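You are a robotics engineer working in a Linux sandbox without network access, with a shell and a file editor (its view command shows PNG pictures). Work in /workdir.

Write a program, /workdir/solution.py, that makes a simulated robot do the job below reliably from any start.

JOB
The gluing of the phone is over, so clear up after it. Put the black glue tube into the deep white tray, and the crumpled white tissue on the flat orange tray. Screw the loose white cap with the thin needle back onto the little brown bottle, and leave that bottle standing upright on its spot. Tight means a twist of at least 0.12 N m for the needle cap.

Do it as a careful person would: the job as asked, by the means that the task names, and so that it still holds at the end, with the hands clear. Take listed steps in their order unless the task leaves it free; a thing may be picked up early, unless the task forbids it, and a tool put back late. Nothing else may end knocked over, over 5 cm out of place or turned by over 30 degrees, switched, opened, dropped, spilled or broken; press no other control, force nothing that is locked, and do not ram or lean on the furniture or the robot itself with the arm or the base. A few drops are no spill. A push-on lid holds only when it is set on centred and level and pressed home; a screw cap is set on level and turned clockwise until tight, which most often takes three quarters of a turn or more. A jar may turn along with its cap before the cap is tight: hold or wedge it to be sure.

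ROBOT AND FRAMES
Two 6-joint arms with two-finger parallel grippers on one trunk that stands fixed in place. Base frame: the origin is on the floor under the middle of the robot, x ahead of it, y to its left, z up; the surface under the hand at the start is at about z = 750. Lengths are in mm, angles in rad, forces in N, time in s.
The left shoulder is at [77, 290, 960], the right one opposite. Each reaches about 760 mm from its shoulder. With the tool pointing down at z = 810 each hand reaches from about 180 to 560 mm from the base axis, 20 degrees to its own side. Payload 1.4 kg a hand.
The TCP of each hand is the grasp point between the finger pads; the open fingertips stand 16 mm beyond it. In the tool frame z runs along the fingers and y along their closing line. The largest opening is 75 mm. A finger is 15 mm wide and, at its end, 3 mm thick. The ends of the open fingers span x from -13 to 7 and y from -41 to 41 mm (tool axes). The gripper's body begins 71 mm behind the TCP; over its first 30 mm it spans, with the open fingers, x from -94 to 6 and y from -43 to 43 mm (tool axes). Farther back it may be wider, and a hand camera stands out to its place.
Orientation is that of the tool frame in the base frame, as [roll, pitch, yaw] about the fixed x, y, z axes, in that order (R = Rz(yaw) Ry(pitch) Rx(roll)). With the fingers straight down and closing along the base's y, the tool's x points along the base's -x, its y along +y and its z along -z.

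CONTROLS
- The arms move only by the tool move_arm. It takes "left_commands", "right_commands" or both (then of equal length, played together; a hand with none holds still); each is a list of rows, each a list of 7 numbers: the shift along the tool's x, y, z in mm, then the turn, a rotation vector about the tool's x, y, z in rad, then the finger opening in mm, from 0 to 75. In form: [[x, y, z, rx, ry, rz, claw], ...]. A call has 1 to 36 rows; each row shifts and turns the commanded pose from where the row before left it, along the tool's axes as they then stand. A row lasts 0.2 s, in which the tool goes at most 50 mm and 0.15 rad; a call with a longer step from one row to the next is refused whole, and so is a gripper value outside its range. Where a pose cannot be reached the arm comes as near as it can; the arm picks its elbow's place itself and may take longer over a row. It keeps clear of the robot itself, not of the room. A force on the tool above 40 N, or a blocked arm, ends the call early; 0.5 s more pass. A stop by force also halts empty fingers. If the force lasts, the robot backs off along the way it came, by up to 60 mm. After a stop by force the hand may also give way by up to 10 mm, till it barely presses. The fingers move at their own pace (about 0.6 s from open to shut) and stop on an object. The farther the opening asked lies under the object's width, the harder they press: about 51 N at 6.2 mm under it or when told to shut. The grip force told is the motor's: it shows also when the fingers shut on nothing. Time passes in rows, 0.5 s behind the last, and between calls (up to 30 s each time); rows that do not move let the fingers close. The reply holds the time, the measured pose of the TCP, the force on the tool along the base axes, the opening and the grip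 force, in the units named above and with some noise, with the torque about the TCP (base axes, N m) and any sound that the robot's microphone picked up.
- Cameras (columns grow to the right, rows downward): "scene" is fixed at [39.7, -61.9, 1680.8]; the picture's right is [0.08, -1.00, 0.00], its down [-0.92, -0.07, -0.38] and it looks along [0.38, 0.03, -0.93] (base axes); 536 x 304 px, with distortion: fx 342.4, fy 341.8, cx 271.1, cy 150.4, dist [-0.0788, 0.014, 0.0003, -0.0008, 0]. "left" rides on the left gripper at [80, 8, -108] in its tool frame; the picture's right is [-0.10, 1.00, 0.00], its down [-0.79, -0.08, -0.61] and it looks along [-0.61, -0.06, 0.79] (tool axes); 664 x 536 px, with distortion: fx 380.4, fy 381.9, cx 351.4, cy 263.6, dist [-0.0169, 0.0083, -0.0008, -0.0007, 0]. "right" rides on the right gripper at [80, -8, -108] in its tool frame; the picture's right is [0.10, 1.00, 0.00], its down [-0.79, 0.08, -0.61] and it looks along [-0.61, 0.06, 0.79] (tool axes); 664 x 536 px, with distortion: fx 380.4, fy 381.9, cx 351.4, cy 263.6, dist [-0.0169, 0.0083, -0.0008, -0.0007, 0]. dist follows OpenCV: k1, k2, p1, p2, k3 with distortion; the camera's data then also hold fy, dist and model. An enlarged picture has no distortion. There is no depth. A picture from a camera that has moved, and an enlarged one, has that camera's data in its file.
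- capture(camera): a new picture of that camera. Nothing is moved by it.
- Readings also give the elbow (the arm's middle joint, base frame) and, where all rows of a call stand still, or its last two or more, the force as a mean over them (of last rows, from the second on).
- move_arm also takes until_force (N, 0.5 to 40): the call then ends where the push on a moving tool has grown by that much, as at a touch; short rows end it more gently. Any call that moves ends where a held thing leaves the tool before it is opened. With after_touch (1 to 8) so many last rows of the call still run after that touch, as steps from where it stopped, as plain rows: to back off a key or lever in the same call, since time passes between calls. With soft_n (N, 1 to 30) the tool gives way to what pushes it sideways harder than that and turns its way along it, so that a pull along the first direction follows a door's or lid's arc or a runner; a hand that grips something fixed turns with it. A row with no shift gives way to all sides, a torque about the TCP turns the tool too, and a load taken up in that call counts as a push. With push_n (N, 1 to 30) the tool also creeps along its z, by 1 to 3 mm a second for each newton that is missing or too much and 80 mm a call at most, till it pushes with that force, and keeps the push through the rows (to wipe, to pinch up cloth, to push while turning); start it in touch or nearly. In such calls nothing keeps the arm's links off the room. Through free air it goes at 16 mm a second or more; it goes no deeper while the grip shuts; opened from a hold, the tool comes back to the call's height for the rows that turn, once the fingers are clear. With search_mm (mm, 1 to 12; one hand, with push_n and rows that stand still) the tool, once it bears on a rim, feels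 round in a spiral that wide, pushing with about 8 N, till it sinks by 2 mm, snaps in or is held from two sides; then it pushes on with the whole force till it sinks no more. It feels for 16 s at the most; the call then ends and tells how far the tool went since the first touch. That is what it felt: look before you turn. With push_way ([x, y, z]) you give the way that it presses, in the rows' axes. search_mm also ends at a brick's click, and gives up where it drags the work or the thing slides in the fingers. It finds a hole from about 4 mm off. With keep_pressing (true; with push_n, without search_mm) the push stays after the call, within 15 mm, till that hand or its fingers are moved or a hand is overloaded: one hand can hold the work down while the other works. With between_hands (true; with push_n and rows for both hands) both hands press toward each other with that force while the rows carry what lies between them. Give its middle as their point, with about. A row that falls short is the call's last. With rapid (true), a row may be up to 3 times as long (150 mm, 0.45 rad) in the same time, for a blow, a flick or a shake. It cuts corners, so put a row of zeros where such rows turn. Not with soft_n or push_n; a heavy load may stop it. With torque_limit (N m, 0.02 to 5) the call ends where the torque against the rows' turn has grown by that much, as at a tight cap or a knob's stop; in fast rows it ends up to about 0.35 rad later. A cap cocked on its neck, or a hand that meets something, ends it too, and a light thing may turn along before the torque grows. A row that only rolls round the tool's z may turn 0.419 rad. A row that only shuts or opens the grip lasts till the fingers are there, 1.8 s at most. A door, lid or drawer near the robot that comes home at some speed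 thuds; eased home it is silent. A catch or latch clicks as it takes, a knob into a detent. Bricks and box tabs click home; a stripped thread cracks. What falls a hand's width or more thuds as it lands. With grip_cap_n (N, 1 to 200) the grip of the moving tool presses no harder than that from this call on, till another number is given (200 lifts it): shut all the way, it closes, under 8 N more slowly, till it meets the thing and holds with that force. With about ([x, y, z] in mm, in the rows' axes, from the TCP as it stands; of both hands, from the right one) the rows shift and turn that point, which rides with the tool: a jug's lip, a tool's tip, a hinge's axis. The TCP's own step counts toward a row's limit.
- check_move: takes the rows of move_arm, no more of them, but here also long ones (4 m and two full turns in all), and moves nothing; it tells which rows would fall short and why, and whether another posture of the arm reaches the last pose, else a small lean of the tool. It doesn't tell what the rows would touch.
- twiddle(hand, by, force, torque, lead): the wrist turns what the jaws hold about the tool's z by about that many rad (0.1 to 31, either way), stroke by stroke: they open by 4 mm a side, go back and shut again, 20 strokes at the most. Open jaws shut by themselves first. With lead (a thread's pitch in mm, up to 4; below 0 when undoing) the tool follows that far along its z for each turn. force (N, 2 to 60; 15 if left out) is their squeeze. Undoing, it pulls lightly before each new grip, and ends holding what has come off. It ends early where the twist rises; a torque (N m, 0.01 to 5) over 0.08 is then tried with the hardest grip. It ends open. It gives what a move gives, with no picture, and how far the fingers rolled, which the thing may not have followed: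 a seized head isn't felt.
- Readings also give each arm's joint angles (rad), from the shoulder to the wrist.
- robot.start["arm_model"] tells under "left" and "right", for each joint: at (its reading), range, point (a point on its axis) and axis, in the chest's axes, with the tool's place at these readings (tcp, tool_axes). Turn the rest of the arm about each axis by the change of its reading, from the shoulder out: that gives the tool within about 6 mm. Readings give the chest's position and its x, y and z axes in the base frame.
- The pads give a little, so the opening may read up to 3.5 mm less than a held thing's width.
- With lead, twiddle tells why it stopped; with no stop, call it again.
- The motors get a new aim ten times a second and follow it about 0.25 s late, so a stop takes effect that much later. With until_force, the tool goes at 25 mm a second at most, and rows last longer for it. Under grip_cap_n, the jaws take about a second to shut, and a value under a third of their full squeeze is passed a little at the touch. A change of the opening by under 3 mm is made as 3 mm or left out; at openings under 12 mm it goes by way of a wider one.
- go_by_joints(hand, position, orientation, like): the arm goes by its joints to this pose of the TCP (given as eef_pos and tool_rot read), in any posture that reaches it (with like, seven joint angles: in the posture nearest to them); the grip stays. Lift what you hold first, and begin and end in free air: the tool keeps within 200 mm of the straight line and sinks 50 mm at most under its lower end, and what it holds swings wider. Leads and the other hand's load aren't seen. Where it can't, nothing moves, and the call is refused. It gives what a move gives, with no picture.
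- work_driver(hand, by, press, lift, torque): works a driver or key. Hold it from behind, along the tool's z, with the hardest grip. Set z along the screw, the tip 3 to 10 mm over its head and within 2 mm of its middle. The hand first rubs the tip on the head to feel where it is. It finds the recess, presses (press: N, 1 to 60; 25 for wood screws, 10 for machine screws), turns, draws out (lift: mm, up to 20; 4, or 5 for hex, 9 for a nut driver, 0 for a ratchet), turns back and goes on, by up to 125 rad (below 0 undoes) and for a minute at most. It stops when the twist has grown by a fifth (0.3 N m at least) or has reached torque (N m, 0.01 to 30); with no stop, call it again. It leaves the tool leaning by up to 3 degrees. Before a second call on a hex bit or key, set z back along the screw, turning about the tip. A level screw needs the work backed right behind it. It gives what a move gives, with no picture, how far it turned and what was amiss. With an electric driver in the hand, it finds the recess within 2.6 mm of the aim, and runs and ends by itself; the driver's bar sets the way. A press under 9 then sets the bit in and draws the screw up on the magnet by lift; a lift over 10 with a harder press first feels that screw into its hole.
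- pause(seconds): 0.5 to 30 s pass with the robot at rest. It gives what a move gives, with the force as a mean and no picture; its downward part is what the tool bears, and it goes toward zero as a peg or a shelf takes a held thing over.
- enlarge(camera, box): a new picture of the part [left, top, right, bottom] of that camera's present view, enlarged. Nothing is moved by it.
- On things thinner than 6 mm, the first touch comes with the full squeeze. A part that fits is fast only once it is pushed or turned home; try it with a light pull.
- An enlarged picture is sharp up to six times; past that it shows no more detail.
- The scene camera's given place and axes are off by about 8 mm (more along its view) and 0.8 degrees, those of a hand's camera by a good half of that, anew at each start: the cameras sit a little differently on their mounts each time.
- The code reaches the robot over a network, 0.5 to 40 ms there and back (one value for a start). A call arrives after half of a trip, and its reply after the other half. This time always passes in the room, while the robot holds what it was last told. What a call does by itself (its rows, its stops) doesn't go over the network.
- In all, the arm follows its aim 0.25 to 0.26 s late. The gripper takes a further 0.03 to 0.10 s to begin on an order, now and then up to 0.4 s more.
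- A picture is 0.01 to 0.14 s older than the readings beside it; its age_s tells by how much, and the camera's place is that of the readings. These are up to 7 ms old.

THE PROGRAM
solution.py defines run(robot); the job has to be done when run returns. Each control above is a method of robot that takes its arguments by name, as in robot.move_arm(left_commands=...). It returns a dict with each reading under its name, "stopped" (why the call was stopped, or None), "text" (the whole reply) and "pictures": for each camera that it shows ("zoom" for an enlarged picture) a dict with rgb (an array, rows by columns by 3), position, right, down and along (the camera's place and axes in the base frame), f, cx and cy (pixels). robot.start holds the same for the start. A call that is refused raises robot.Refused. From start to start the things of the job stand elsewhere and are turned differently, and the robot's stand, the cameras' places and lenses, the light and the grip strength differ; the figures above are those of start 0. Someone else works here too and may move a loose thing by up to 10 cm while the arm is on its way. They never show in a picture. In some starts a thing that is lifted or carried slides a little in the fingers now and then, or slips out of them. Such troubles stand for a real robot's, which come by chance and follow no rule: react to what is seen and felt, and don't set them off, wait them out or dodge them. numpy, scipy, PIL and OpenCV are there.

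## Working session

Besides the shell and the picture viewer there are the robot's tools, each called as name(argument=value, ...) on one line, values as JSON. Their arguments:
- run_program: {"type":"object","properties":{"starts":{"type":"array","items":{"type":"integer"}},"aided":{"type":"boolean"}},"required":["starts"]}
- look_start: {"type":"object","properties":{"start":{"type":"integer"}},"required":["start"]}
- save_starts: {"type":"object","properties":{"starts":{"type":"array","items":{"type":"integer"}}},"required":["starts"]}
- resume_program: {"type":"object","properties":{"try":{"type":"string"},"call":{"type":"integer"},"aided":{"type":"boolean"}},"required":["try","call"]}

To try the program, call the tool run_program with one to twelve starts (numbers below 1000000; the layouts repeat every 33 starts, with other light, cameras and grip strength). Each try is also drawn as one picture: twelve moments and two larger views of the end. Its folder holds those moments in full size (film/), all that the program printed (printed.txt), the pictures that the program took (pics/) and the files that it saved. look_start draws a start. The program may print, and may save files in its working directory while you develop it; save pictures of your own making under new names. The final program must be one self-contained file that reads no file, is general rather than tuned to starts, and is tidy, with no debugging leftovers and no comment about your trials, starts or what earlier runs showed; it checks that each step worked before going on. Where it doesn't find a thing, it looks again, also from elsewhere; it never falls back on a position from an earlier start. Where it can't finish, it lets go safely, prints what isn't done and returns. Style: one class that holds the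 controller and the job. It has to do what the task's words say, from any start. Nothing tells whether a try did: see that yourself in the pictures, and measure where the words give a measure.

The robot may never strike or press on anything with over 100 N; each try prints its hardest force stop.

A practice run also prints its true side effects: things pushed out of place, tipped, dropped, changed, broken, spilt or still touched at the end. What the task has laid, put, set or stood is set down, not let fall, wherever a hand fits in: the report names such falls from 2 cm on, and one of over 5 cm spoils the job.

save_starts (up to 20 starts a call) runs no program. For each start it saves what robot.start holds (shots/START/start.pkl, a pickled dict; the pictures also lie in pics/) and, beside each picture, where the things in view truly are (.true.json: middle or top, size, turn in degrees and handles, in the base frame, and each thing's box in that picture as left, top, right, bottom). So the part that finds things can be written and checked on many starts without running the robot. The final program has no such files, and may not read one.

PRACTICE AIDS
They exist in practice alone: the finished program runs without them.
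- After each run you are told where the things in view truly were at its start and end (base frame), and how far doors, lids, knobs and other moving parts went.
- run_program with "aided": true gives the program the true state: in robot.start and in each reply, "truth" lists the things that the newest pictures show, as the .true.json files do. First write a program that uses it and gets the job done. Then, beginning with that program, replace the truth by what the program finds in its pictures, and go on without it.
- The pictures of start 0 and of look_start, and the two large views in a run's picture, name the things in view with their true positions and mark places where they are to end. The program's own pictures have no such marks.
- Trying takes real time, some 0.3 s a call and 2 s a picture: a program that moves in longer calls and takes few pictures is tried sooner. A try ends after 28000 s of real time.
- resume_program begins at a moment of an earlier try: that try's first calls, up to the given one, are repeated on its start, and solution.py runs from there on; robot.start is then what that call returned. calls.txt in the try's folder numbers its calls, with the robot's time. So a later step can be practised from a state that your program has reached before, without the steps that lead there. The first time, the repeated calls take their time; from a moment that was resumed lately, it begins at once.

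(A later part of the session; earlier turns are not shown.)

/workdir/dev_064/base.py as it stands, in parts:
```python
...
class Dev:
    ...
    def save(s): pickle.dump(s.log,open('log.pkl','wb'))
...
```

View /tmp/m.png

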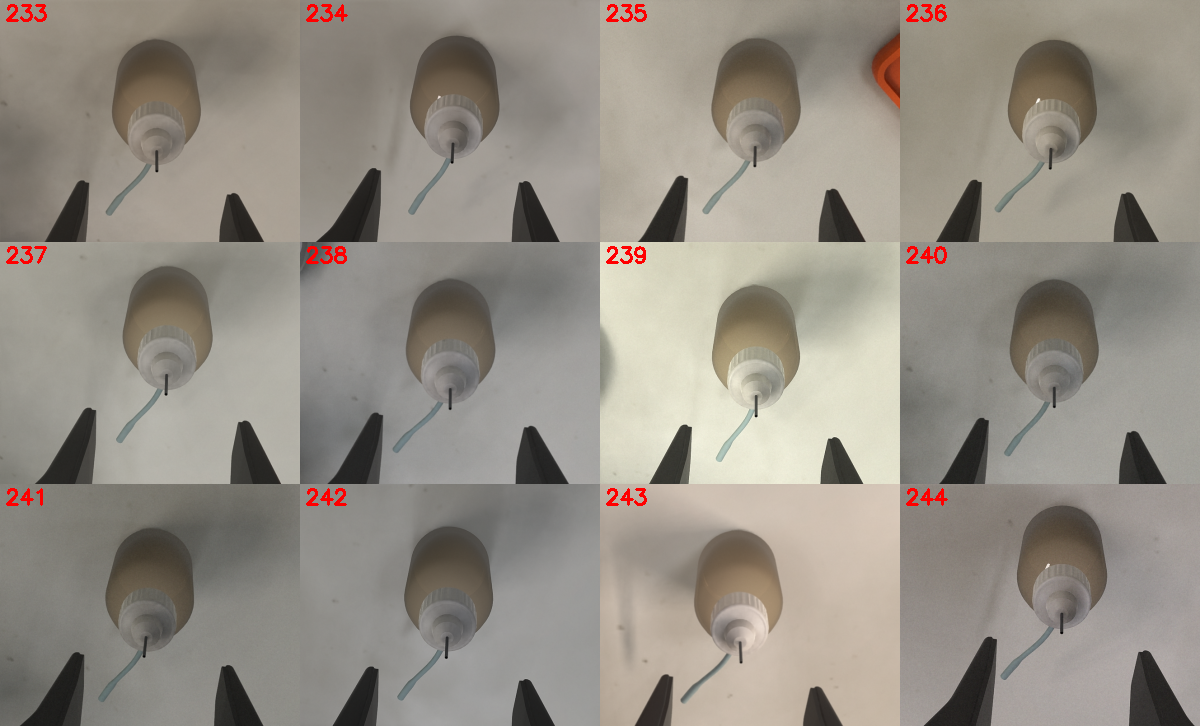

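View /tmp/m1.png

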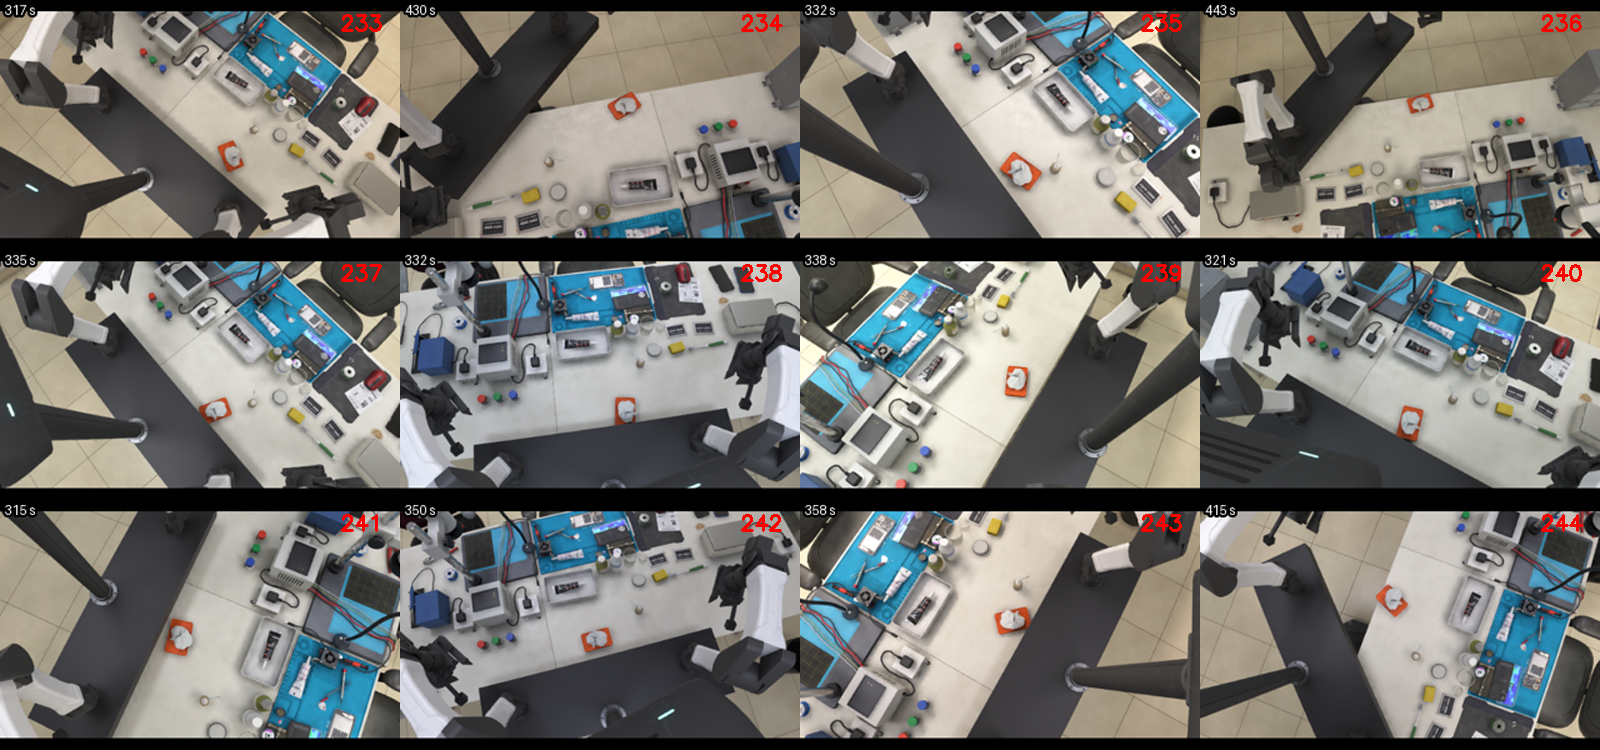

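run_program(starts=[245,246,247,248,249,250,251,252,253,254,255,256])

```text
start 245: the program ran to its end; ended at 386 s after 252 calls; force stops 0; side effects: none; picture: runs/065_start245/film.png
truly, at the start (base frame, mm): black glue tube middle [321.0, 116.0, 760.0], turned -154.0 degrees; white tray top [521.0, 33.0, 753.0], turned 90.0 degrees; crumpled tissue middle [262.0, 240.0, 758.0]; silicone parts tray middle [253.0, -156.0, 755.0], turned 7.0 degrees; needle bottle middle [409.0, 1.0, 774.0], turned -95.0 degrees; cap of the black glue tube middle [270.0, 146.0, 766.0], turned -154.0 degrees; needle cap middle [345.0, -63.0, 763.0], turned 93.0 degrees; power supply plug middle [455.0, 225.0, 783.0], turned 90.0 degrees; lid middle [340.0, 320.0, 782.0], turned 90.0 degrees; lid middle [538.0, -173.0, 860.0], turned -90.0 degrees; solder paste jar middle [340.0, 320.0, 767.0], turned 90.0 degrees; lid middle [552.0, -114.0, 831.0], turned -90.0 degrees; alcohol pad tin middle [455.0, -255.0, 757.0], turned 90.0 degrees; alcohol bottle middle [538.0, -173.0, 806.0], turned -90.0 degrees; lid middle [340.0, 380.0, 782.0], turned 90.0 degrees; power supply mains cord middle [481.0, 271.0, 763.0]
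truly, at the end (base frame, mm): black glue tube middle [524.0, 34.0, 764.0], turned -34.0 degrees; white tray top [523.0, 32.0, 753.0], turned 91.0 degrees; crumpled tissue middle [259.0, -160.0, 766.0]; silicone parts tray middle [253.0, -156.0, 755.0], turned 7.0 degrees; needle bottle middle [407.0, 6.0, 774.0], turned -143.0 degrees; lid middle [340.0, 380.0, 782.0], turned 90.0 degrees; lid middle [340.0, 440.0, 782.0], turned 90.0 degrees; lid middle [340.0, 320.0, 782.0], turned 90.0 degrees; solder mask jar middle [340.0, 380.0, 767.0], turned 90.0 degrees; tip cleaner jar middle [340.0, 440.0, 767.0], turned 90.0 degrees; solder paste jar middle [340.0, 320.0, 767.0], turned 90.0 degrees; bench power supply middle [487.0, 368.0, 803.0], turned 90.0 degrees; solder station plug middle [470.0, 505.0, 783.0], turned 90.0 degrees; cleaning sponge middle [450.0, -350.0, 761.0]; toothbrush middle [445.0, -490.0, 758.0], turned 94.0 degrees; power supply plug middle [455.0, 225.0, 783.0], turned 90.0 degrees
truly, parts that move: fan switch slides from 0 (shut) to 6 (open) mm: 0 at the start, 0 to 0 on the way, 0 at the end; fan rotor turns from 0 (shut) to 360 (open) degrees: 0 at the start, 0 to 0 on the way, 0 at the end
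Setback: the cap is not seen to sit well in the fingers
Done.

start 246: the program ran to its end; ended at 336 s after 235 calls; force stops 0; side effects: none; picture: runs/065_start246/film.png
truly, at the start (base frame, mm): black glue tube middle [321.0, 116.0, 760.0], turned -154.0 degrees; white tray top [521.0, 33.0, 753.0], turned 90.0 degrees; crumpled tissue middle [262.0, 240.0, 758.0]; silicone parts tray middle [186.0, -142.0, 755.0], turned 38.0 degrees; needle bottle middle [294.0, -232.0, 774.0], turned -129.0 degrees; cap of the black glue tube middle [270.0, 146.0, 766.0], turned -154.0 degrees; lid middle [538.0, -173.0, 860.0], turned -90.0 degrees; power supply plug middle [455.0, 225.0, 783.0], turned 90.0 degrees; alcohol pad tin middle [455.0, -255.0, 757.0], turned 90.0 degrees; lid middle [340.0, 320.0, 782.0], turned 90.0 degrees; cleaning sponge middle [450.0, -350.0, 761.0]; needle cap middle [345.0, -63.0, 763.0], turned 93.0 degrees; alcohol bottle middle [538.0, -173.0, 806.0], turned -90.0 degrees; lid middle [552.0, -114.0, 831.0], turned -90.0 degrees; solder paste jar middle [340.0, 320.0, 767.0], turned 90.0 degrees; big plastic cup middle [550.0, -239.0, 785.0], turned 90.0 degrees
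truly, at the end (base frame, mm): black glue tube middle [520.0, 47.0, 764.0], turned -42.0 degrees; white tray top [516.0, 33.0, 753.0], turned 90.0 degrees; crumpled tissue middle [203.0, -136.0, 767.0]; silicone parts tray middle [186.0, -142.0, 755.0], turned 38.0 degrees; needle bottle middle [292.0, -234.0, 774.0], turned -44.0 degrees; lid middle [340.0, 380.0, 782.0], turned 90.0 degrees; lid middle [340.0, 440.0, 782.0], turned 90.0 degrees; lid middle [340.0, 320.0, 782.0], turned 90.0 degrees; solder mask jar middle [340.0, 380.0, 767.0], turned 90.0 degrees; tip cleaner jar middle [340.0, 440.0, 767.0], turned 90.0 degrees; solder paste jar middle [340.0, 320.0, 767.0], turned 90.0 degrees; needle cap middle [309.0, -222.0, 798.0], turned -114.0 degrees; bench power supply middle [487.0, 368.0, 803.0], turned 90.0 degrees; solder station plug middle [470.0, 505.0, 783.0], turned 90.0 degrees; cleaning sponge middle [450.0, -350.0, 761.0]; toothbrush middle [445.0, -490.0, 758.0], turned 94.0 degrees
truly, parts that move: fan switch slides from 0 (shut) to 6 (open) mm: 0 at the start, 0 to 0 on the way, 0 at the end; fan rotor turns from 0 (shut) to 360 (open) degrees: 0 at the start, 0 to 0 on the way, 0 at the end
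Done.

start 247: the program ran to its end; ended at 326 s after 224 calls; force stops 0; side effects: none; picture: runs/065_start247/film.png
truly, at the start (base frame, mm): black glue tube middle [321.0, 116.0, 760.0], turned -154.0 degrees; white tray top [521.0, 33.0, 753.0], turned 90.0 degrees; crumpled tissue middle [262.0, 240.0, 758.0]; silicone parts tray middle [250.0, -50.0, 755.0], turned -55.0 degrees; needle bottle middle [285.0, -171.0, 774.0], turned -108.0 degrees; cap of the black glue tube middle [270.0, 146.0, 766.0], turned -154.0 degrees; needle cap middle [345.0, -63.0, 763.0], turned 93.0 degrees; power supply plug middle [455.0, 225.0, 783.0], turned 90.0 degrees; lid middle [538.0, -173.0, 860.0], turned -90.0 degrees; lid middle [340.0, 320.0, 782.0], turned 90.0 degrees; solder paste jar middle [340.0, 320.0, 767.0], turned 90.0 degrees; lid middle [552.0, -114.0, 831.0], turned -90.0 degrees; alcohol bottle middle [538.0, -173.0, 806.0], turned -90.0 degrees; alcohol pad tin middle [455.0, -255.0, 757.0], turned 90.0 degrees; power supply mains cord middle [481.0, 270.0, 763.0]; lid middle [340.0, 380.0, 782.0], turned 90.0 degrees
truly, at the end (base frame, mm): black glue tube middle [523.0, 52.0, 764.0], turned -33.0 degrees; white tray top [521.0, 33.0, 753.0], turned 90.0 degrees; crumpled tissue middle [252.0, -50.0, 766.0]; silicone parts tray middle [250.0, -50.0, 755.0], turned -55.0 degrees; needle bottle middle [286.0, -170.0, 774.0], turned -42.0 degrees; lid middle [340.0, 440.0, 782.0], turned 90.0 degrees; lid middle [340.0, 380.0, 782.0], turned 90.0 degrees; lid middle [340.0, 320.0, 782.0], turned 90.0 degrees; tip cleaner jar middle [340.0, 440.0, 767.0], turned 90.0 degrees; solder mask jar middle [340.0,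 380.0, 767.0], turned 90.0 degrees; solder paste jar middle [340.0, 320.0, 767.0], turned 90.0 degrees; needle cap middle [303.0, -158.0, 798.0], turned -111.0 degrees; cleaning sponge middle [450.0, -350.0, 761.0]; toothbrush middle [445.0, -490.0, 758.0], turned 94.0 degrees; solder station plug middle [470.0, 505.0, 783.0], turned 90.0 degrees; bench power supply middle [487.0, 368.0, 803.0], turned 90.0 degrees
truly, parts that move: focus knob turns from -150 (shut) to 150 (open) degrees: -0.8 at the start, -0.8 to -0.8 on the way, -0.8 at the end; fan switch slides from 0 (shut) to 6 (open) mm: 0 at the start, 0 to 0 on the way, 0 at the end; fan rotor turns from 0 (shut) to 360 (open) degrees: 0 at the start, 0 to 0 on the way, 0 at the end
Done.

start 248: the program ran to its end; ended at 456 s after 357 calls; force stops 0; side effects: none; picture: runs/065_start248/film.png
truly, at the start (base frame, mm): black glue tube middle [321.0, 116.0, 760.0], turned -154.0 degrees; white tray top [521.0, 33.0, 753.0], turned 90.0 degrees; crumpled tissue middle [262.0, 240.0, 758.0]; silicone parts tray middle [225.0, -111.0, 755.0], turned 125.0 degrees; needle bottle middle [364.0, -144.0, 774.0], turned 59.0 degrees; cap of the black glue tube middle [270.0, 146.0, 766.0], turned -154.0 degrees; needle cap middle [345.0, -63.0, 763.0], turned 93.0 degrees; lid middle [538.0, -173.0, 860.0], turned -90.0 degrees; power supply plug middle [455.0, 225.0, 783.0], turned 90.0 degrees; lid middle [552.0, -114.0, 831.0], turned -90.0 degrees; alcohol bottle middle [538.0, -173.0, 806.0], turned -90.0 degrees; lid middle [340.0, 320.0, 782.0], turned 90.0 degrees; alcohol pad tin middle [455.0, -255.0, 757.0], turned 90.0 degrees; white tray middle [521.0,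 33.0, 766.0], turned 90.0 degrees; flux bottle middle [552.0, -114.0, 791.0], turned -90.0 degrees; solder paste jar middle [340.0, 320.0, 767.0], turned 90.0 degrees
truly, at the end (base frame, mm): black glue tube middle [521.0, 42.0, 764.0], turned -152.0 degrees; white tray top [520.0, 33.0, 753.0], turned 90.0 degrees; crumpled tissue middle [227.0, -111.0, 766.0]; silicone parts tray middle [225.0, -111.0, 755.0], turned 125.0 degrees; needle bottle middle [366.0, -144.0, 774.0], turned 128.0 degrees; lid middle [340.0, 380.0, 782.0], turned 90.0 degrees; lid middle [340.0, 440.0, 782.0], turned 90.0 degrees; lid middle [340.0, 320.0, 782.0], turned 90.0 degrees; solder mask jar middle [340.0, 380.0, 767.0], turned 90.0 degrees; tip cleaner jar middle [340.0, 440.0, 767.0], turned 90.0 degrees; solder paste jar middle [340.0, 320.0, 767.0], turned 90.0 degrees; cleaning sponge middle [450.0, -350.0, 761.0]; bench power supply middle [487.0, 368.0, 803.0], turned 90.0 degrees; solder station plug middle [470.0, 505.0, 783.0], turned 90.0 degrees; toothbrush middle [445.0, -490.0, 758.0], turned 94.0 degrees; power supply plug middle [455.0, 225.0, 783.0], turned 90.0 degrees
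truly, parts that move: focus knob turns from -150 (shut) to 150 (open) degrees: -0.8 at the start, -0.8 to -0.8 on the way, -0.8 at the end; fan switch slides from 0 (shut) to 6 (open) mm: 0 at the start, 0 to 0 on the way, 0 at the end; holder jaw slides from 0 (shut) to 35 (open) mm: -0 at the start, -0 to -0 on the way, -0 at the end; fan rotor turns from 0 (shut) to 360 (open) degrees: 0 at the start, 0 to 0 on the way, 0 at the end
Done.

start 249: the program ran to its end; ended at 399 s after 264 calls; force stops 0; side effects: none; picture: runs/065_start249/film.png
truly, at the start (base frame, mm): black glue tube middle [321.0, 116.0, 760.0], turned -154.0 degrees; white tray top [521.0, 33.0, 753.0], turned 90.0 degrees; crumpled tissue middle [262.0, 240.0, 758.0]; silicone parts tray middle [218.0, -124.0, 755.0], turned 134.0 degrees; needle bottle middle [407.0, -189.0, 774.0], turned -124.0 degrees; cap of the black glue tube middle [270.0, 146.0, 766.0], turned -154.0 degrees; needle cap middle [345.0, -63.0, 763.0], turned 93.0 degrees; power supply plug middle [455.0, 225.0, 783.0], turned 90.0 degrees; lid middle [538.0, -173.0, 860.0], turned -90.0 degrees; alcohol pad tin middle [455.0, -255.0, 757.0], turned 90.0 degrees; lid middle [552.0, -114.0, 831.0], turned -90.0 degrees; lid middle [340.0, 320.0, 782.0], turned 90.0 degrees; alcohol bottle middle [538.0, -173.0, 806.0], turned -90.0 degrees; white tray middle [521.0, 33.0, 766.0], turned 90.0 degrees; solder paste jar middle [340.0, 320.0, 767.0], turned 90.0 degrees; power supply mains cord middle [481.0, 271.0, 763.0]
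truly, at the end (base frame, mm): black glue tube middle [522.0, 41.0, 764.0], turned -42.0 degrees; white tray top [519.0, 33.0, 753.0], turned 90.0 degrees; crumpled tissue middle [222.0, -128.0, 766.0]; silicone parts tray middle [218.0, -124.0, 755.0], turned 134.0 degrees; needle bottle middle [405.0, -190.0, 774.0], turned -43.0 degrees; lid middle [340.0, 380.0, 782.0], turned 90.0 degrees; lid middle [340.0, 440.0, 782.0], turned 90.0 degrees; lid middle [340.0, 320.0, 782.0], turned 90.0 degrees; solder mask jar middle [340.0, 380.0, 767.0], turned 90.0 degrees; tip cleaner jar middle [340.0, 440.0, 767.0], turned 90.0 degrees; solder paste jar middle [340.0, 320.0, 767.0], turned 90.0 degrees; cleaning sponge middle [450.0, -350.0, 761.0]; toothbrush middle [445.0, -490.0, 758.0], turned 94.0 degrees; needle cap middle [420.0, -176.0, 798.0], turned -103.0 degrees; bench power supply middle [487.0, 368.0, 803.0], turned 90.0 degrees; solder station plug middle [470.0, 505.0, 783.0], turned 90.0 degrees
truly, parts that move: fan switch slides from 0 (shut) to 6 (open) mm: 0 at the start, 0 to 0 on the way, 0 at the end; top left parts cabinet drawer slides from 0 (shut) to 125 (open) mm: 0 at the start, 0 to 0 on the way, 0 at the end; fan rotor turns from 0 (shut) to 360 (open) degrees: 0 at the start, 0 to 0 on the way, 0 at the end
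Done.

start 250: the program ran to its end; ended at 328 s after 209 calls; force stops 0; side effects: none; picture: runs/065_start250/film.png
truly, at the start (base frame, mm): black glue tube middle [371.0, 116.0, 760.0], turned -154.0 degrees; white tray top [556.0, 54.0, 753.0], turned 97.0 degrees; crumpled tissue middle [312.0, 240.0, 758.0]; silicone parts tray middle [265.0, -85.0, 755.0], turned 116.0 degrees; needle bottle middle [440.0, -193.0, 774.0], turned 42.0 degrees; cap of the black glue tube middle [320.0, 146.0, 766.0], turned -154.0 degrees; needle cap middle [395.0, -63.0, 763.0], turned 93.0 degrees; lid middle [588.0, -173.0, 860.0], turned -90.0 degrees; alcohol pad tin middle [505.0, -255.0, 757.0], turned 90.0 degrees; lid middle [602.0, -114.0, 831.0], turned -90.0 degrees; lid middle [390.0, 320.0, 782.0], turned 90.0 degrees; alcohol bottle middle [588.0, -173.0, 806.0], turned -90.0 degrees; power supply plug middle [505.0, 225.0, 783.0], turned 90.0 degrees; solder paste jar middle [390.0, 320.0, 767.0], turned 90.0 degrees; cleaning sponge middle [500.0, -350.0, 761.0]; flux bottle middle [602.0, -114.0, 791.0], turned -90.0 degrees
truly, at the end (base frame, mm): black glue tube middle [557.0, 75.0, 764.0], turned -144.0 degrees; white tray top [551.0, 53.0, 753.0], turned 97.0 degrees; crumpled tissue middle [268.0, -85.0, 766.0]; silicone parts tray middle [265.0, -85.0, 755.0], turned 116.0 degrees; needle bottle middle [437.0, -193.0, 774.0], turned 131.0 degrees; lid middle [390.0, 440.0, 782.0], turned 90.0 degrees; lid middle [390.0, 380.0, 782.0], turned 90.0 degrees; lid middle [390.0, 320.0, 782.0], turned 90.0 degrees; tip cleaner jar middle [390.0, 440.0, 767.0], turned 90.0 degrees; solder mask jar middle [390.0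, 380.0, 767.0], turned 90.0 degrees; solder paste jar middle [390.0, 320.0, 767.0], turned 90.0 degrees; needle cap middle [451.0, -178.0, 798.0], turned -102.0 degrees; cleaning sponge middle [500.0, -350.0, 761.0]; toothbrush middle [495.0, -490.0, 758.0], turned 94.0 degrees; bench power supply middle [537.0, 368.0, 803.0], turned 90.0 degrees; alcohol pad tin middle [505.0, -255.0, 757.0], turned 90.0 degrees
truly, parts that move: voltage dial turns from 0 (shut) to 180 (open) degrees: 0 at the start, 0 to 0 on the way, 0 at the end; fan switch slides from 0 (shut) to 6 (open) mm: 0 at the start, 0 to 0 on the way, 0 at the end
Done.

start 251: the program ran to its end; ended at 536 s after 360 calls; force stops 0; side effects: none; picture: runs/065_start251/film.png
truly, at the start (base frame, mm): black glue tube middle [592.0, 137.0, 760.0], turned 161.0 degrees; white tray top [675.0, -62.0, 753.0], turned 45.0 degrees; crumpled tissue middle [638.0, 267.0, 758.0]; silicone parts tray middle [374.0, 115.0, 755.0], turned 167.0 degrees; needle bottle middle [391.0, -56.0, 774.0], turned 89.0 degrees; alcohol pad tin middle [424.0, -219.0, 757.0], turned 45.0 degrees; lid middle [541.0, -220.0, 860.0], turned -135.0 degrees; cleaning sponge middle [353.0, -283.0, 761.0]; needle cap middle [482.0, -6.0, 763.0], turned 48.0 degrees; alcohol bottle middle [541.0, -220.0, 806.0], turned -135.0 degrees; big plastic cup middle [503.0, -275.0, 785.0], turned 45.0 degrees; lid middle [593.0, -188.0, 831.0], turned -135.0 degrees; small plastic cup middle [458.0, -317.0, 770.0], turned 45.0 degrees; flux bottle middle [593.0, -188.0, 791.0], turned -135.0 degrees; spare battery middle [399.0, -357.0, 752.0], turned 49.0 degrees; toothbrush middle [251.0, -378.0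, 758.0], turned 49.0 degrees
truly, at the end (base frame, mm): black glue tube middle [669.0, -75.0, 764.0], turned -99.0 degrees; white tray top [675.0, -62.0, 753.0], turned 45.0 degrees; crumpled tissue middle [397.0, 108.0, 766.0]; silicone parts tray middle [374.0, 115.0, 755.0], turned 167.0 degrees; needle bottle middle [388.0, -57.0, 774.0], turned -171.0 degrees; toothbrush middle [251.0, -378.0, 758.0], turned 49.0 degrees; spare battery middle [307.0, -442.0, 752.0], turned 40.0 degrees; heating plate middle [170.0, -594.0, 790.0], turned 45.0 degrees; cleaning sponge middle [353.0, -283.0, 761.0]; spare battery middle [399.0, -357.0, 752.0], turned 49.0 degrees; small plastic cup middle [458.0, -317.0, 770.0], turned 45.0 degrees; alcohol pad tin middle [424.0, -219.0, 757.0], turned 45.0 degrees; big plastic cup middle [503.0, -275.0, 785.0], turned 45.0 degrees; job sheet middle [457.0, -585.0, 752.0], its own corners [[452.0, -672.0, 750.0], [539.0, -614.0, 752.0], [462.0, -497.0, 752.0], [375.0, -555.0, 752.0]], 100% lying open; lid middle [541.0, -220.0, 860.0], turned -135.0 degrees; mouse pad middle [515.0, -538.0, 751.0], turned 45.0 degrees
truly, parts that move: holder jaw slides from 0 (shut) to 35 (open) mm: -0 at the start, -0 to -0 on the way, -0 at the end; primary mouse button turns from 0 (shut) to 2 (open) degrees: -0 at the start, -0 to -0 on the way, -0 at the end; secondary mouse button turns from 0 (shut) to 2 (open) degrees: -0 at the start, -0 to -0 on the way, -0 at the end; fan switch slides from 0 (shut) to 6 (open) mm: 0 at the start, 0 to 0 on the way, 0 at the end
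Setback: the left arm was stopped: stopped in row 4 (left hand): the held thing left the tool; the commanded pose is now the measured one
Setback: the glue tube has been moved
Setback: the left arm was stopped: stopped in row 12 (left hand): the held thing left the tool; the commanded pose is now the measured one
Setback: the glue tube has been moved
Setback: the cap sits aslant in the fingers
Done.

start 252: the program ran to its end; ended at 345 s after 221 calls; force stops 0; side effects: none; picture: runs/065_start252/film.png
truly, at the start (base frame, mm): black glue tube middle [321.0, 166.0, 760.0], turned -154.0 degrees; white tray top [521.0, 83.0, 753.0], turned 90.0 degrees; crumpled tissue middle [262.0, 290.0, 758.0]; silicone parts tray middle [232.0, 28.0, 755.0], turned 147.0 degrees; needle bottle middle [409.0, -128.0, 774.0], turned -6.0 degrees; cap of the black glue tube middle [270.0, 196.0, 766.0], turned -154.0 degrees; needle cap middle [345.0, -13.0, 763.0], turned 93.0 degrees; lid middle [538.0, -123.0, 860.0], turned -90.0 degrees; lid middle [552.0, -64.0, 831.0], turned -90.0 degrees; alcohol pad tin middle [455.0, -205.0, 757.0], turned 90.0 degrees; power supply plug middle [455.0, 275.0, 783.0], turned 90.0 degrees; alcohol bottle middle [538.0, -123.0, 806.0], turned -90.0 degrees; lid middle [340.0, 370.0, 782.0], turned 90.0 degrees; flux bottle middle [552.0, -64.0, 791.0], turned -90.0 degrees; big plastic cup middle [550.0, -189.0, 785.0], turned 90.0 degrees; solder paste jar middle [340.0, 370.0, 767.0], turned 90.0 degrees
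truly, at the end (base frame, mm): black glue tube middle [519.0, 92.0, 764.0], turned -32.0 degrees; white tray top [521.0, 83.0, 753.0], turned 90.0 degrees; crumpled tissue middle [232.0, 23.0, 766.0]; silicone parts tray middle [232.0, 28.0, 755.0], turned 147.0 degrees; needle bottle middle [408.0, -127.0, 774.0], turned 65.0 degrees; lid middle [340.0, 430.0, 782.0], turned 90.0 degrees; lid middle [340.0, 370.0, 782.0], turned 90.0 degrees; lid middle [340.0, 490.0, 782.0], turned 90.0 degrees; solder mask jar middle [340.0, 430.0, 767.0], turned 90.0 degrees; solder paste jar middle [340.0, 370.0, 767.0], turned 90.0 degrees; tip cleaner jar middle [340.0, 490.0, 767.0], turned 90.0 degrees; toothbrush middle [445.0, -440.0, 758.0], turned 94.0 degrees; cleaning sponge middle [450.0, -300.0, 761.0]; bench power supply middle [487.0, 418.0, 803.0], turned 90.0 degrees; power supply plug middle [455.0, 275.0, 783.0], turned 90.0 degrees; solder station plug middle [470.0, 555.0, 783.0], turned 90.0 degrees
truly, parts that move: focus knob turns from -150 (shut) to 150 (open) degrees: -0.8 at the start, -0.8 to -0.8 on the way, -0.8 at the end; holder jaw slides from 0 (shut) to 35 (open) mm: -0 at the start, -0 to -0 on the way, -0 at the end; fan switch slides from 0 (shut) to 6 (open) mm: 0 at the start, 0 to 0 on the way, 0 at the end; fan rotor turns from 0 (shut) to 360 (open) degrees: 0 at the start, 0 to 0 on the way, 0 at the end
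Done.

start 253: the program ran to its end; ended at 657 s after 430 calls; force stops 0; side effects: none; picture: runs/065_start253/film.png
truly, at the start (base frame, mm): black glue tube middle [592.0, 137.0, 760.0], turned 161.0 degrees; white tray top [675.0, -62.0, 753.0], turned 45.0 degrees; crumpled tissue middle [638.0, 267.0, 758.0]; silicone parts tray middle [320.0, 68.0, 755.0], turned 76.0 degrees; needle bottle middle [452.0, -67.0, 774.0], turned -6.0 degrees; alcohol pad tin middle [424.0, -219.0, 757.0], turned 45.0 degrees; cleaning sponge middle [353.0, -283.0, 761.0]; lid middle [541.0, -220.0, 860.0], turned -135.0 degrees; alcohol bottle middle [541.0, -220.0, 806.0], turned -135.0 degrees; big plastic cup middle [503.0, -275.0, 785.0], turned 45.0 degrees; small plastic cup middle [458.0, -317.0, 770.0], turned 45.0 degrees; needle cap middle [482.0, -6.0, 763.0], turned 48.0 degrees; lid middle [593.0, -188.0, 831.0], turned -135.0 degrees; spare battery middle [399.0, -357.0, 752.0], turned 49.0 degrees; toothbrush middle [251.0, -378.0, 758.0], turned 49.0 degrees; flux bottle middle [593.0, -188.0, 791.0], turned -135.0 degrees
truly, at the end (base frame, mm): black glue tube middle [675.0, -68.0, 764.0], turned -103.0 degrees; white tray top [675.0, -62.0, 753.0], turned 45.0 degrees; crumpled tissue middle [315.0, 70.0, 766.0]; silicone parts tray middle [320.0, 68.0, 755.0], turned 76.0 degrees; needle bottle middle [452.0, -66.0, 774.0], turned 61.0 degrees; toothbrush middle [251.0, -378.0, 758.0], turned 49.0 degrees; spare battery middle [307.0, -442.0, 752.0], turned 40.0 degrees; heating plate middle [170.0, -594.0, 790.0], turned 45.0 degrees; cleaning sponge middle [353.0, -283.0, 761.0]; spare battery middle [399.0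, -357.0, 752.0], turned 49.0 degrees; heat dial middle [242.0, -624.0, 777.0], turned to 0.0 degrees (shut 0.0, open 180.0); small plastic cup middle [458.0, -317.0, 770.0], turned 45.0 degrees; alcohol pad tin middle [424.0, -219.0, 757.0], turned 45.0 degrees; big plastic cup middle [503.0, -275.0, 785.0], turned 45.0 degrees; job sheet middle [457.0, -585.0, 752.0], its own corners [[452.0, -672.0, 750.0], [539.0, -614.0, 752.0], [462.0, -497.0, 752.0], [375.0, -555.0, 752.0]], 100% lying open; lid middle [541.0, -220.0, 860.0], turned -135.0 degrees
truly, parts that move: heat dial turns from 0 (shut) to 180 (open) degrees: 0 at the start, 0 to 0 on the way, 0 at the end; holder jaw slides from 0 (shut) to 35 (open) mm: -0 at the start, -0 to -0 on the way, -0 at the end; fan switch slides from 0 (shut) to 6 (open) mm: 0 at the start, 0 to 0 on the way, 0 at the end
Setback: the right arm was stopped: stopped in row 4 (right hand): the held thing left the tool; the commanded pose is now the measured one
Setback: the tissue is no longer where it was
Setback: the left arm does not reach [592. 208. 790.]
Setback: the cap sits aslant in the fingers
Done.

start 254: the program ran to its end; ended at 494 s after 380 calls; force stops 0; side effects: none; picture: runs/065_start254/film.png
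truly, at the start (base frame, mm): black glue tube middle [592.0, 138.0, 760.0], turned 161.0 degrees; white tray top [675.0, -62.0, 753.0], turned 45.0 degrees; crumpled tissue middle [638.0, 268.0, 758.0]; silicone parts tray middle [339.0, 95.0, 755.0], turned -44.0 degrees; needle bottle middle [424.0, -33.0, 774.0], turned -175.0 degrees; cap of the black glue tube middle [577.0, 195.0, 766.0], turned 161.0 degrees; alcohol pad tin middle [424.0, -219.0, 757.0], turned 45.0 degrees; needle cap middle [482.0, -5.0, 763.0], turned 48.0 degrees; cleaning sponge middle [353.0, -283.0, 761.0]; lid middle [541.0, -220.0, 860.0], turned -135.0 degrees; alcohol bottle middle [541.0, -220.0, 806.0], turned -135.0 degrees; big plastic cup middle [503.0, -275.0, 785.0], turned 45.0 degrees; lid middle [593.0, -188.0, 831.0], turned -135.0 degrees; small plastic cup middle [458.0, -317.0, 770.0], turned 45.0 degrees; spare battery middle [400.0, -357.0, 752.0], turned 49.0 degrees; toothbrush middle [251.0, -378.0, 758.0], turned 49.0 degrees
truly, at the end (base frame, mm): black glue tube middle [667.0, -73.0, 764.0], turned -99.0 degrees; white tray top [674.0, -62.0, 753.0], turned 45.0 degrees; crumpled tissue middle [354.0, 81.0, 766.0]; silicone parts tray middle [339.0, 95.0, 755.0], turned -44.0 degrees; needle bottle middle [432.0, -27.0, 774.0], turned -30.0 degrees; toothbrush middle [251.0, -378.0, 758.0], turned 49.0 degrees; spare battery middle [308.0, -442.0, 752.0], turned 40.0 degrees; heating plate middle [170.0, -594.0, 790.0], turned 45.0 degrees; cleaning sponge middle [353.0, -283.0, 761.0]; spare battery middle [400.0, -357.0, 752.0], turned 49.0 degrees; small plastic cup middle [458.0, -317.0, 770.0], turned 45.0 degrees; alcohol pad tin middle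 [424.0, -219.0, 757.0], turned 45.0 degrees; job sheet middle [457.0, -584.0, 752.0], its own corners [[452.0, -672.0, 750.0], [540.0, -614.0, 752.0], [462.0, -497.0, 752.0], [375.0, -555.0, 752.0]], 100% lying open; big plastic cup middle [503.0, -275.0, 785.0], turned 45.0 degrees; lid middle [541.0, -220.0, 860.0], turned -135.0 degrees; mouse pad middle [515.0, -537.0, 751.0], turned 45.0 degrees
truly, parts that move: holder jaw slides from 0 (shut) to 35 (open) mm: -0 at the start, -0 to -0 on the way, -0 at the end
Setback: the cap sits aslant in the fingers
Done.

start 255: the program ran to its end; ended at 405 s after 270 calls; force stops 0; side effects: none; picture: runs/065_start255/film.png
truly, at the start (base frame, mm): black glue tube middle [321.0, 116.0, 760.0], turned -154.0 degrees; white tray top [474.0, 44.0, 753.0], turned 90.0 degrees; crumpled tissue middle [262.0, 240.0, 758.0]; silicone parts tray middle [227.0, -117.0, 755.0], turned -52.0 degrees; needle bottle middle [378.0, -221.0, 774.0], turned 34.0 degrees; cap of the black glue tube middle [270.0, 146.0, 766.0], turned -154.0 degrees; lid middle [538.0, -173.0, 860.0], turned -90.0 degrees; alcohol pad tin middle [455.0, -255.0, 757.0], turned 90.0 degrees; needle cap middle [345.0, -63.0, 763.0], turned 93.0 degrees; alcohol bottle middle [538.0, -173.0, 806.0], turned -90.0 degrees; cleaning sponge middle [450.0, -350.0, 761.0]; power supply plug middle [455.0, 225.0, 783.0], turned 90.0 degrees; lid middle [552.0, -114.0, 831.0], turned -90.0 degrees; big plastic cup middle [550.0, -239.0, 785.0], turned 90.0 degrees; lid middle [340.0, 320.0, 782.0], turned 90.0 degrees; white tray middle [474.0, 44.0, 766.0], turned 90.0 degrees
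truly, at the end (base frame, mm): black glue tube middle [471.0, 32.0, 764.0], turned 32.0 degrees; white tray top [472.0, 44.0, 753.0], turned 90.0 degrees; crumpled tissue middle [236.0, -118.0, 767.0]; silicone parts tray middle [227.0, -117.0, 755.0], turned -52.0 degrees; needle bottle middle [378.0, -220.0, 774.0], turned 127.0 degrees; lid middle [340.0, 440.0, 782.0], turned 90.0 degrees; lid middle [340.0, 380.0, 782.0], turned 90.0 degrees; lid middle [340.0, 320.0, 782.0], turned 90.0 degrees; tip cleaner jar middle [340.0, 440.0, 767.0], turned 90.0 degrees; solder mask jar middle [340.0, 380.0, 767.0], turned 90.0 degrees; solder paste jar middle [340.0, 320.0, 767.0], turned 90.0 degrees; needle cap middle [393.0, -206.0, 798.0], turned -103.0 degrees; cleaning sponge middle [450.0, -350.0, 761.0]; toothbrush middle [445.0, -490.0, 758.0], turned 94.0 degrees; alcohol pad tin middle [455.0, -255.0, 757.0], turned 90.0 degrees; bench power supply middle [487.0, 368.0, 803.0], turned 90.0 degrees
truly, parts that move: focus knob turns from -150 (shut) to 150 (open) degrees: -0.8 at the start, -0.8 to -0.8 on the way, -0.8 at the end; fan rotor turns from 0 (shut) to 360 (open) degrees: 0 at the start, 0 to 0 on the way, 0 at the end
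Setback: the left arm was stopped: stopped in row 3 (left hand): the held thing left the tool; the commanded pose is now the measured one
Setback: the right arm was stopped: stopped in row 4 (right hand): the held thing left the tool; the commanded pose is now the measured one
Setback: the left arm fell short
Setback: the left arm fell short
Done.

start 256: the program ran to its end; ended at 359 s after 249 calls; force stops 0; side effects: none; picture: runs/065_start256/film.png
truly, at the start (base frame, mm): black glue tube middle [321.0, 116.0, 760.0], turned -154.0 degrees; white tray top [488.0, 44.0, 753.0], turned 93.0 degrees; crumpled tissue middle [262.0, 240.0, 758.0]; silicone parts tray middle [232.0, -94.0, 755.0], turned 8.0 degrees; needle bottle middle [397.0, -187.0, 774.0], turned -25.0 degrees; cap of the black glue tube middle [270.0, 146.0, 766.0], turned -154.0 degrees; power supply plug middle [455.0, 225.0, 783.0], turned 90.0 degrees; lid middle [340.0, 320.0, 782.0], turned 90.0 degrees; needle cap middle [345.0, -63.0, 763.0], turned 93.0 degrees; white tray middle [488.0, 44.0, 766.0], turned 93.0 degrees; solder paste jar middle [340.0, 320.0, 767.0], turned 90.0 degrees; power supply mains cord middle [481.0, 271.0, 763.0]; lid middle [340.0, 380.0, 782.0], turned 90.0 degrees; test lead end middle [549.0, 174.0, 754.0], turned 90.0 degrees; lid middle [538.0, -173.0, 860.0], turned -90.0 degrees; solder mask jar middle [340.0, 380.0, 767.0], turned 90.0 degrees
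truly, at the end (base frame, mm): black glue tube middle [486.0, 30.0, 764.0], turned 139.0 degrees; white tray top [487.0, 44.0, 753.0], turned 92.0 degrees; crumpled tissue middle [231.0, -99.0, 766.0]; silicone parts tray middle [232.0, -94.0, 755.0], turned 8.0 degrees; needle bottle middle [398.0, -185.0, 774.0], turned 55.0 degrees; lid middle [340.0, 440.0, 782.0], turned 90.0 degrees; lid middle [340.0, 380.0, 782.0], turned 90.0 degrees; lid middle [340.0, 320.0, 782.0], turned 90.0 degrees; tip cleaner jar middle [340.0, 440.0, 767.0], turned 90.0 degrees; solder mask jar middle [340.0, 380.0, 767.0], turned 90.0 degrees; solder paste jar middle [340.0, 320.0, 767.0], turned 90.0 degrees; cleaning sponge middle [450.0, -350.0, 761.0]; toothbrush middle [445.0, -490.0, 758.0], turned 94.0 degrees; needle cap middle [413.0, -171.0, 798.0], turned -105.0 degrees; bench power supply middle [487.0, 368.0, 803.0], turned 90.0 degrees; solder station plug middle [470.0, 505.0, 783.0], turned 90.0 degrees
truly, parts that move: focus knob turns from -150 (shut) to 150 (open) degrees: -0.8 at the start, -0.8 to -0.8 on the way, -0.8 at the end; fan switch slides from 0 (shut) to 6 (open) mm: 0 at the start, 0 to 0 on the way, 0 at the end
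Done.
```

```bash
cd /workdir; cmp solution.py final_v3.py && echo same; ls runs | grep '^065'; ls runs/065_start245 runs/065_start245/pics | head -80
```

```text
same
065_start245
065_start246
065_start247
065_start248
065_start249
065_start250
065_start251
065_start252
065_start253
065_start254
065_start255
065_start256
runs/065_start245:
calls.txt
film
film.png
pics
printed.txt
solution.py

runs/065_start245/pics:
000_left.json
000_left.png
000_right.json
000_right.png
000_scene.json
000_scene.png
001_left.json
001_left.png
002_right.json
002_right.png
006_left.json
006_left.png
008_left.json
008_left.png
011_left.json
011_left.png
013_left.json
013_left.png
016_left.json
016_left.png
018_left.json
018_left.png
021_left.json
021_left.png
023_left.json
023_left.png
026_left.json
026_left.png
030_right.json
030_right.png
032_right.json
032_right.png
035_right.json
035_right.png
037_right.json
037_right.png
040_right.json
040_right.png
042_right.json
042_right.png
045_right.json
045_right.png
047_right.json
047_right.png
050_right.json
050_right.png
054_left.json
054_left.png
057_left.json
057_left.png
068_left.json
068_left.png
081_left.json
081_left.png
082_left.json
082_left.png
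084_left.json
084_left.png
087_left.json
087_left.png
097_left.json
097_left.png
111_left.json
111_left.png
112_left.json
112_left.png
115_zoom.json
115_zoom.png
117_zoom.json
117_zoom.png
119_zoom.json
```

```bash
cd /workdir; cat > /tmp/m65.py <<'E'
import glob, os
from PIL import Image, ImageDraw
W=400
rows=[]
z=Image.new('RGB',(6*300,2*300)); f=Image.new('RGB',(4*480,3*300))
for i,s in enumerate(range(245,257)):
    d=f'runs/065_start{s}'
    p=sorted(glob.glob(d+'/pics/*_zoom.png'))[-1]
    im=Image.open(p).convert('RGB'); im.thumbnail((300,300))
    ImageDraw.Draw(im).text((4,4),f'{s} {os.path.basename(p)}',fill=(255,0,0))
    z.paste(im,((i%6)*300,(i//6)*300))
    im=Image.open(d+'/film.png').convert('RGB').crop((960,400,1280,600)).resize((480,300))
    ImageDraw.Draw(im).text((4,20),f'{s}',fill=(255,0,0))
    f.paste(im,((i%4)*480,(i//4)*300))
z.save('/tmp/z65.png'); f.save('/tmp/f65.png')
E
python3 /tmp/m65.py; for s in 251 253 255; do echo == $s; cat runs/065_start$s/printed.txt; done; grep -n -i "left the tool" runs/065_start25[135]/calls.txt | cut -c1-250
```

```text
== 251
Setback: the left arm was stopped: stopped in row 4 (left hand): the held thing left the tool; the commanded pose is now the measured one
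Setback: the glue tube has been moved
Setback: the left arm was stopped: stopped in row 12 (left hand): the held thing left the tool; the commanded pose is now the measured one
Setback: the glue tube has been moved
Setback: the cap sits aslant in the fingers
Done.
== 253
Setback: the right arm was stopped: stopped in row 4 (right hand): the held thing left the tool; the commanded pose is now the measured one
Setback: the tissue is no longer where it was
Setback: the left arm does not reach [592. 208. 790.]
Setback: the cap sits aslant in the fingers
Done.
== 255
Setback: the left arm was stopped: stopped in row 3 (left hand): the held thing left the tool; the commanded pose is now the measured one
Setback: the right arm was stopped: stopped in row 4 (right hand): the held thing left the tool; the commanded pose is now the measured one
Setback: the left arm fell short
Setback: the left arm fell short
Done.
```

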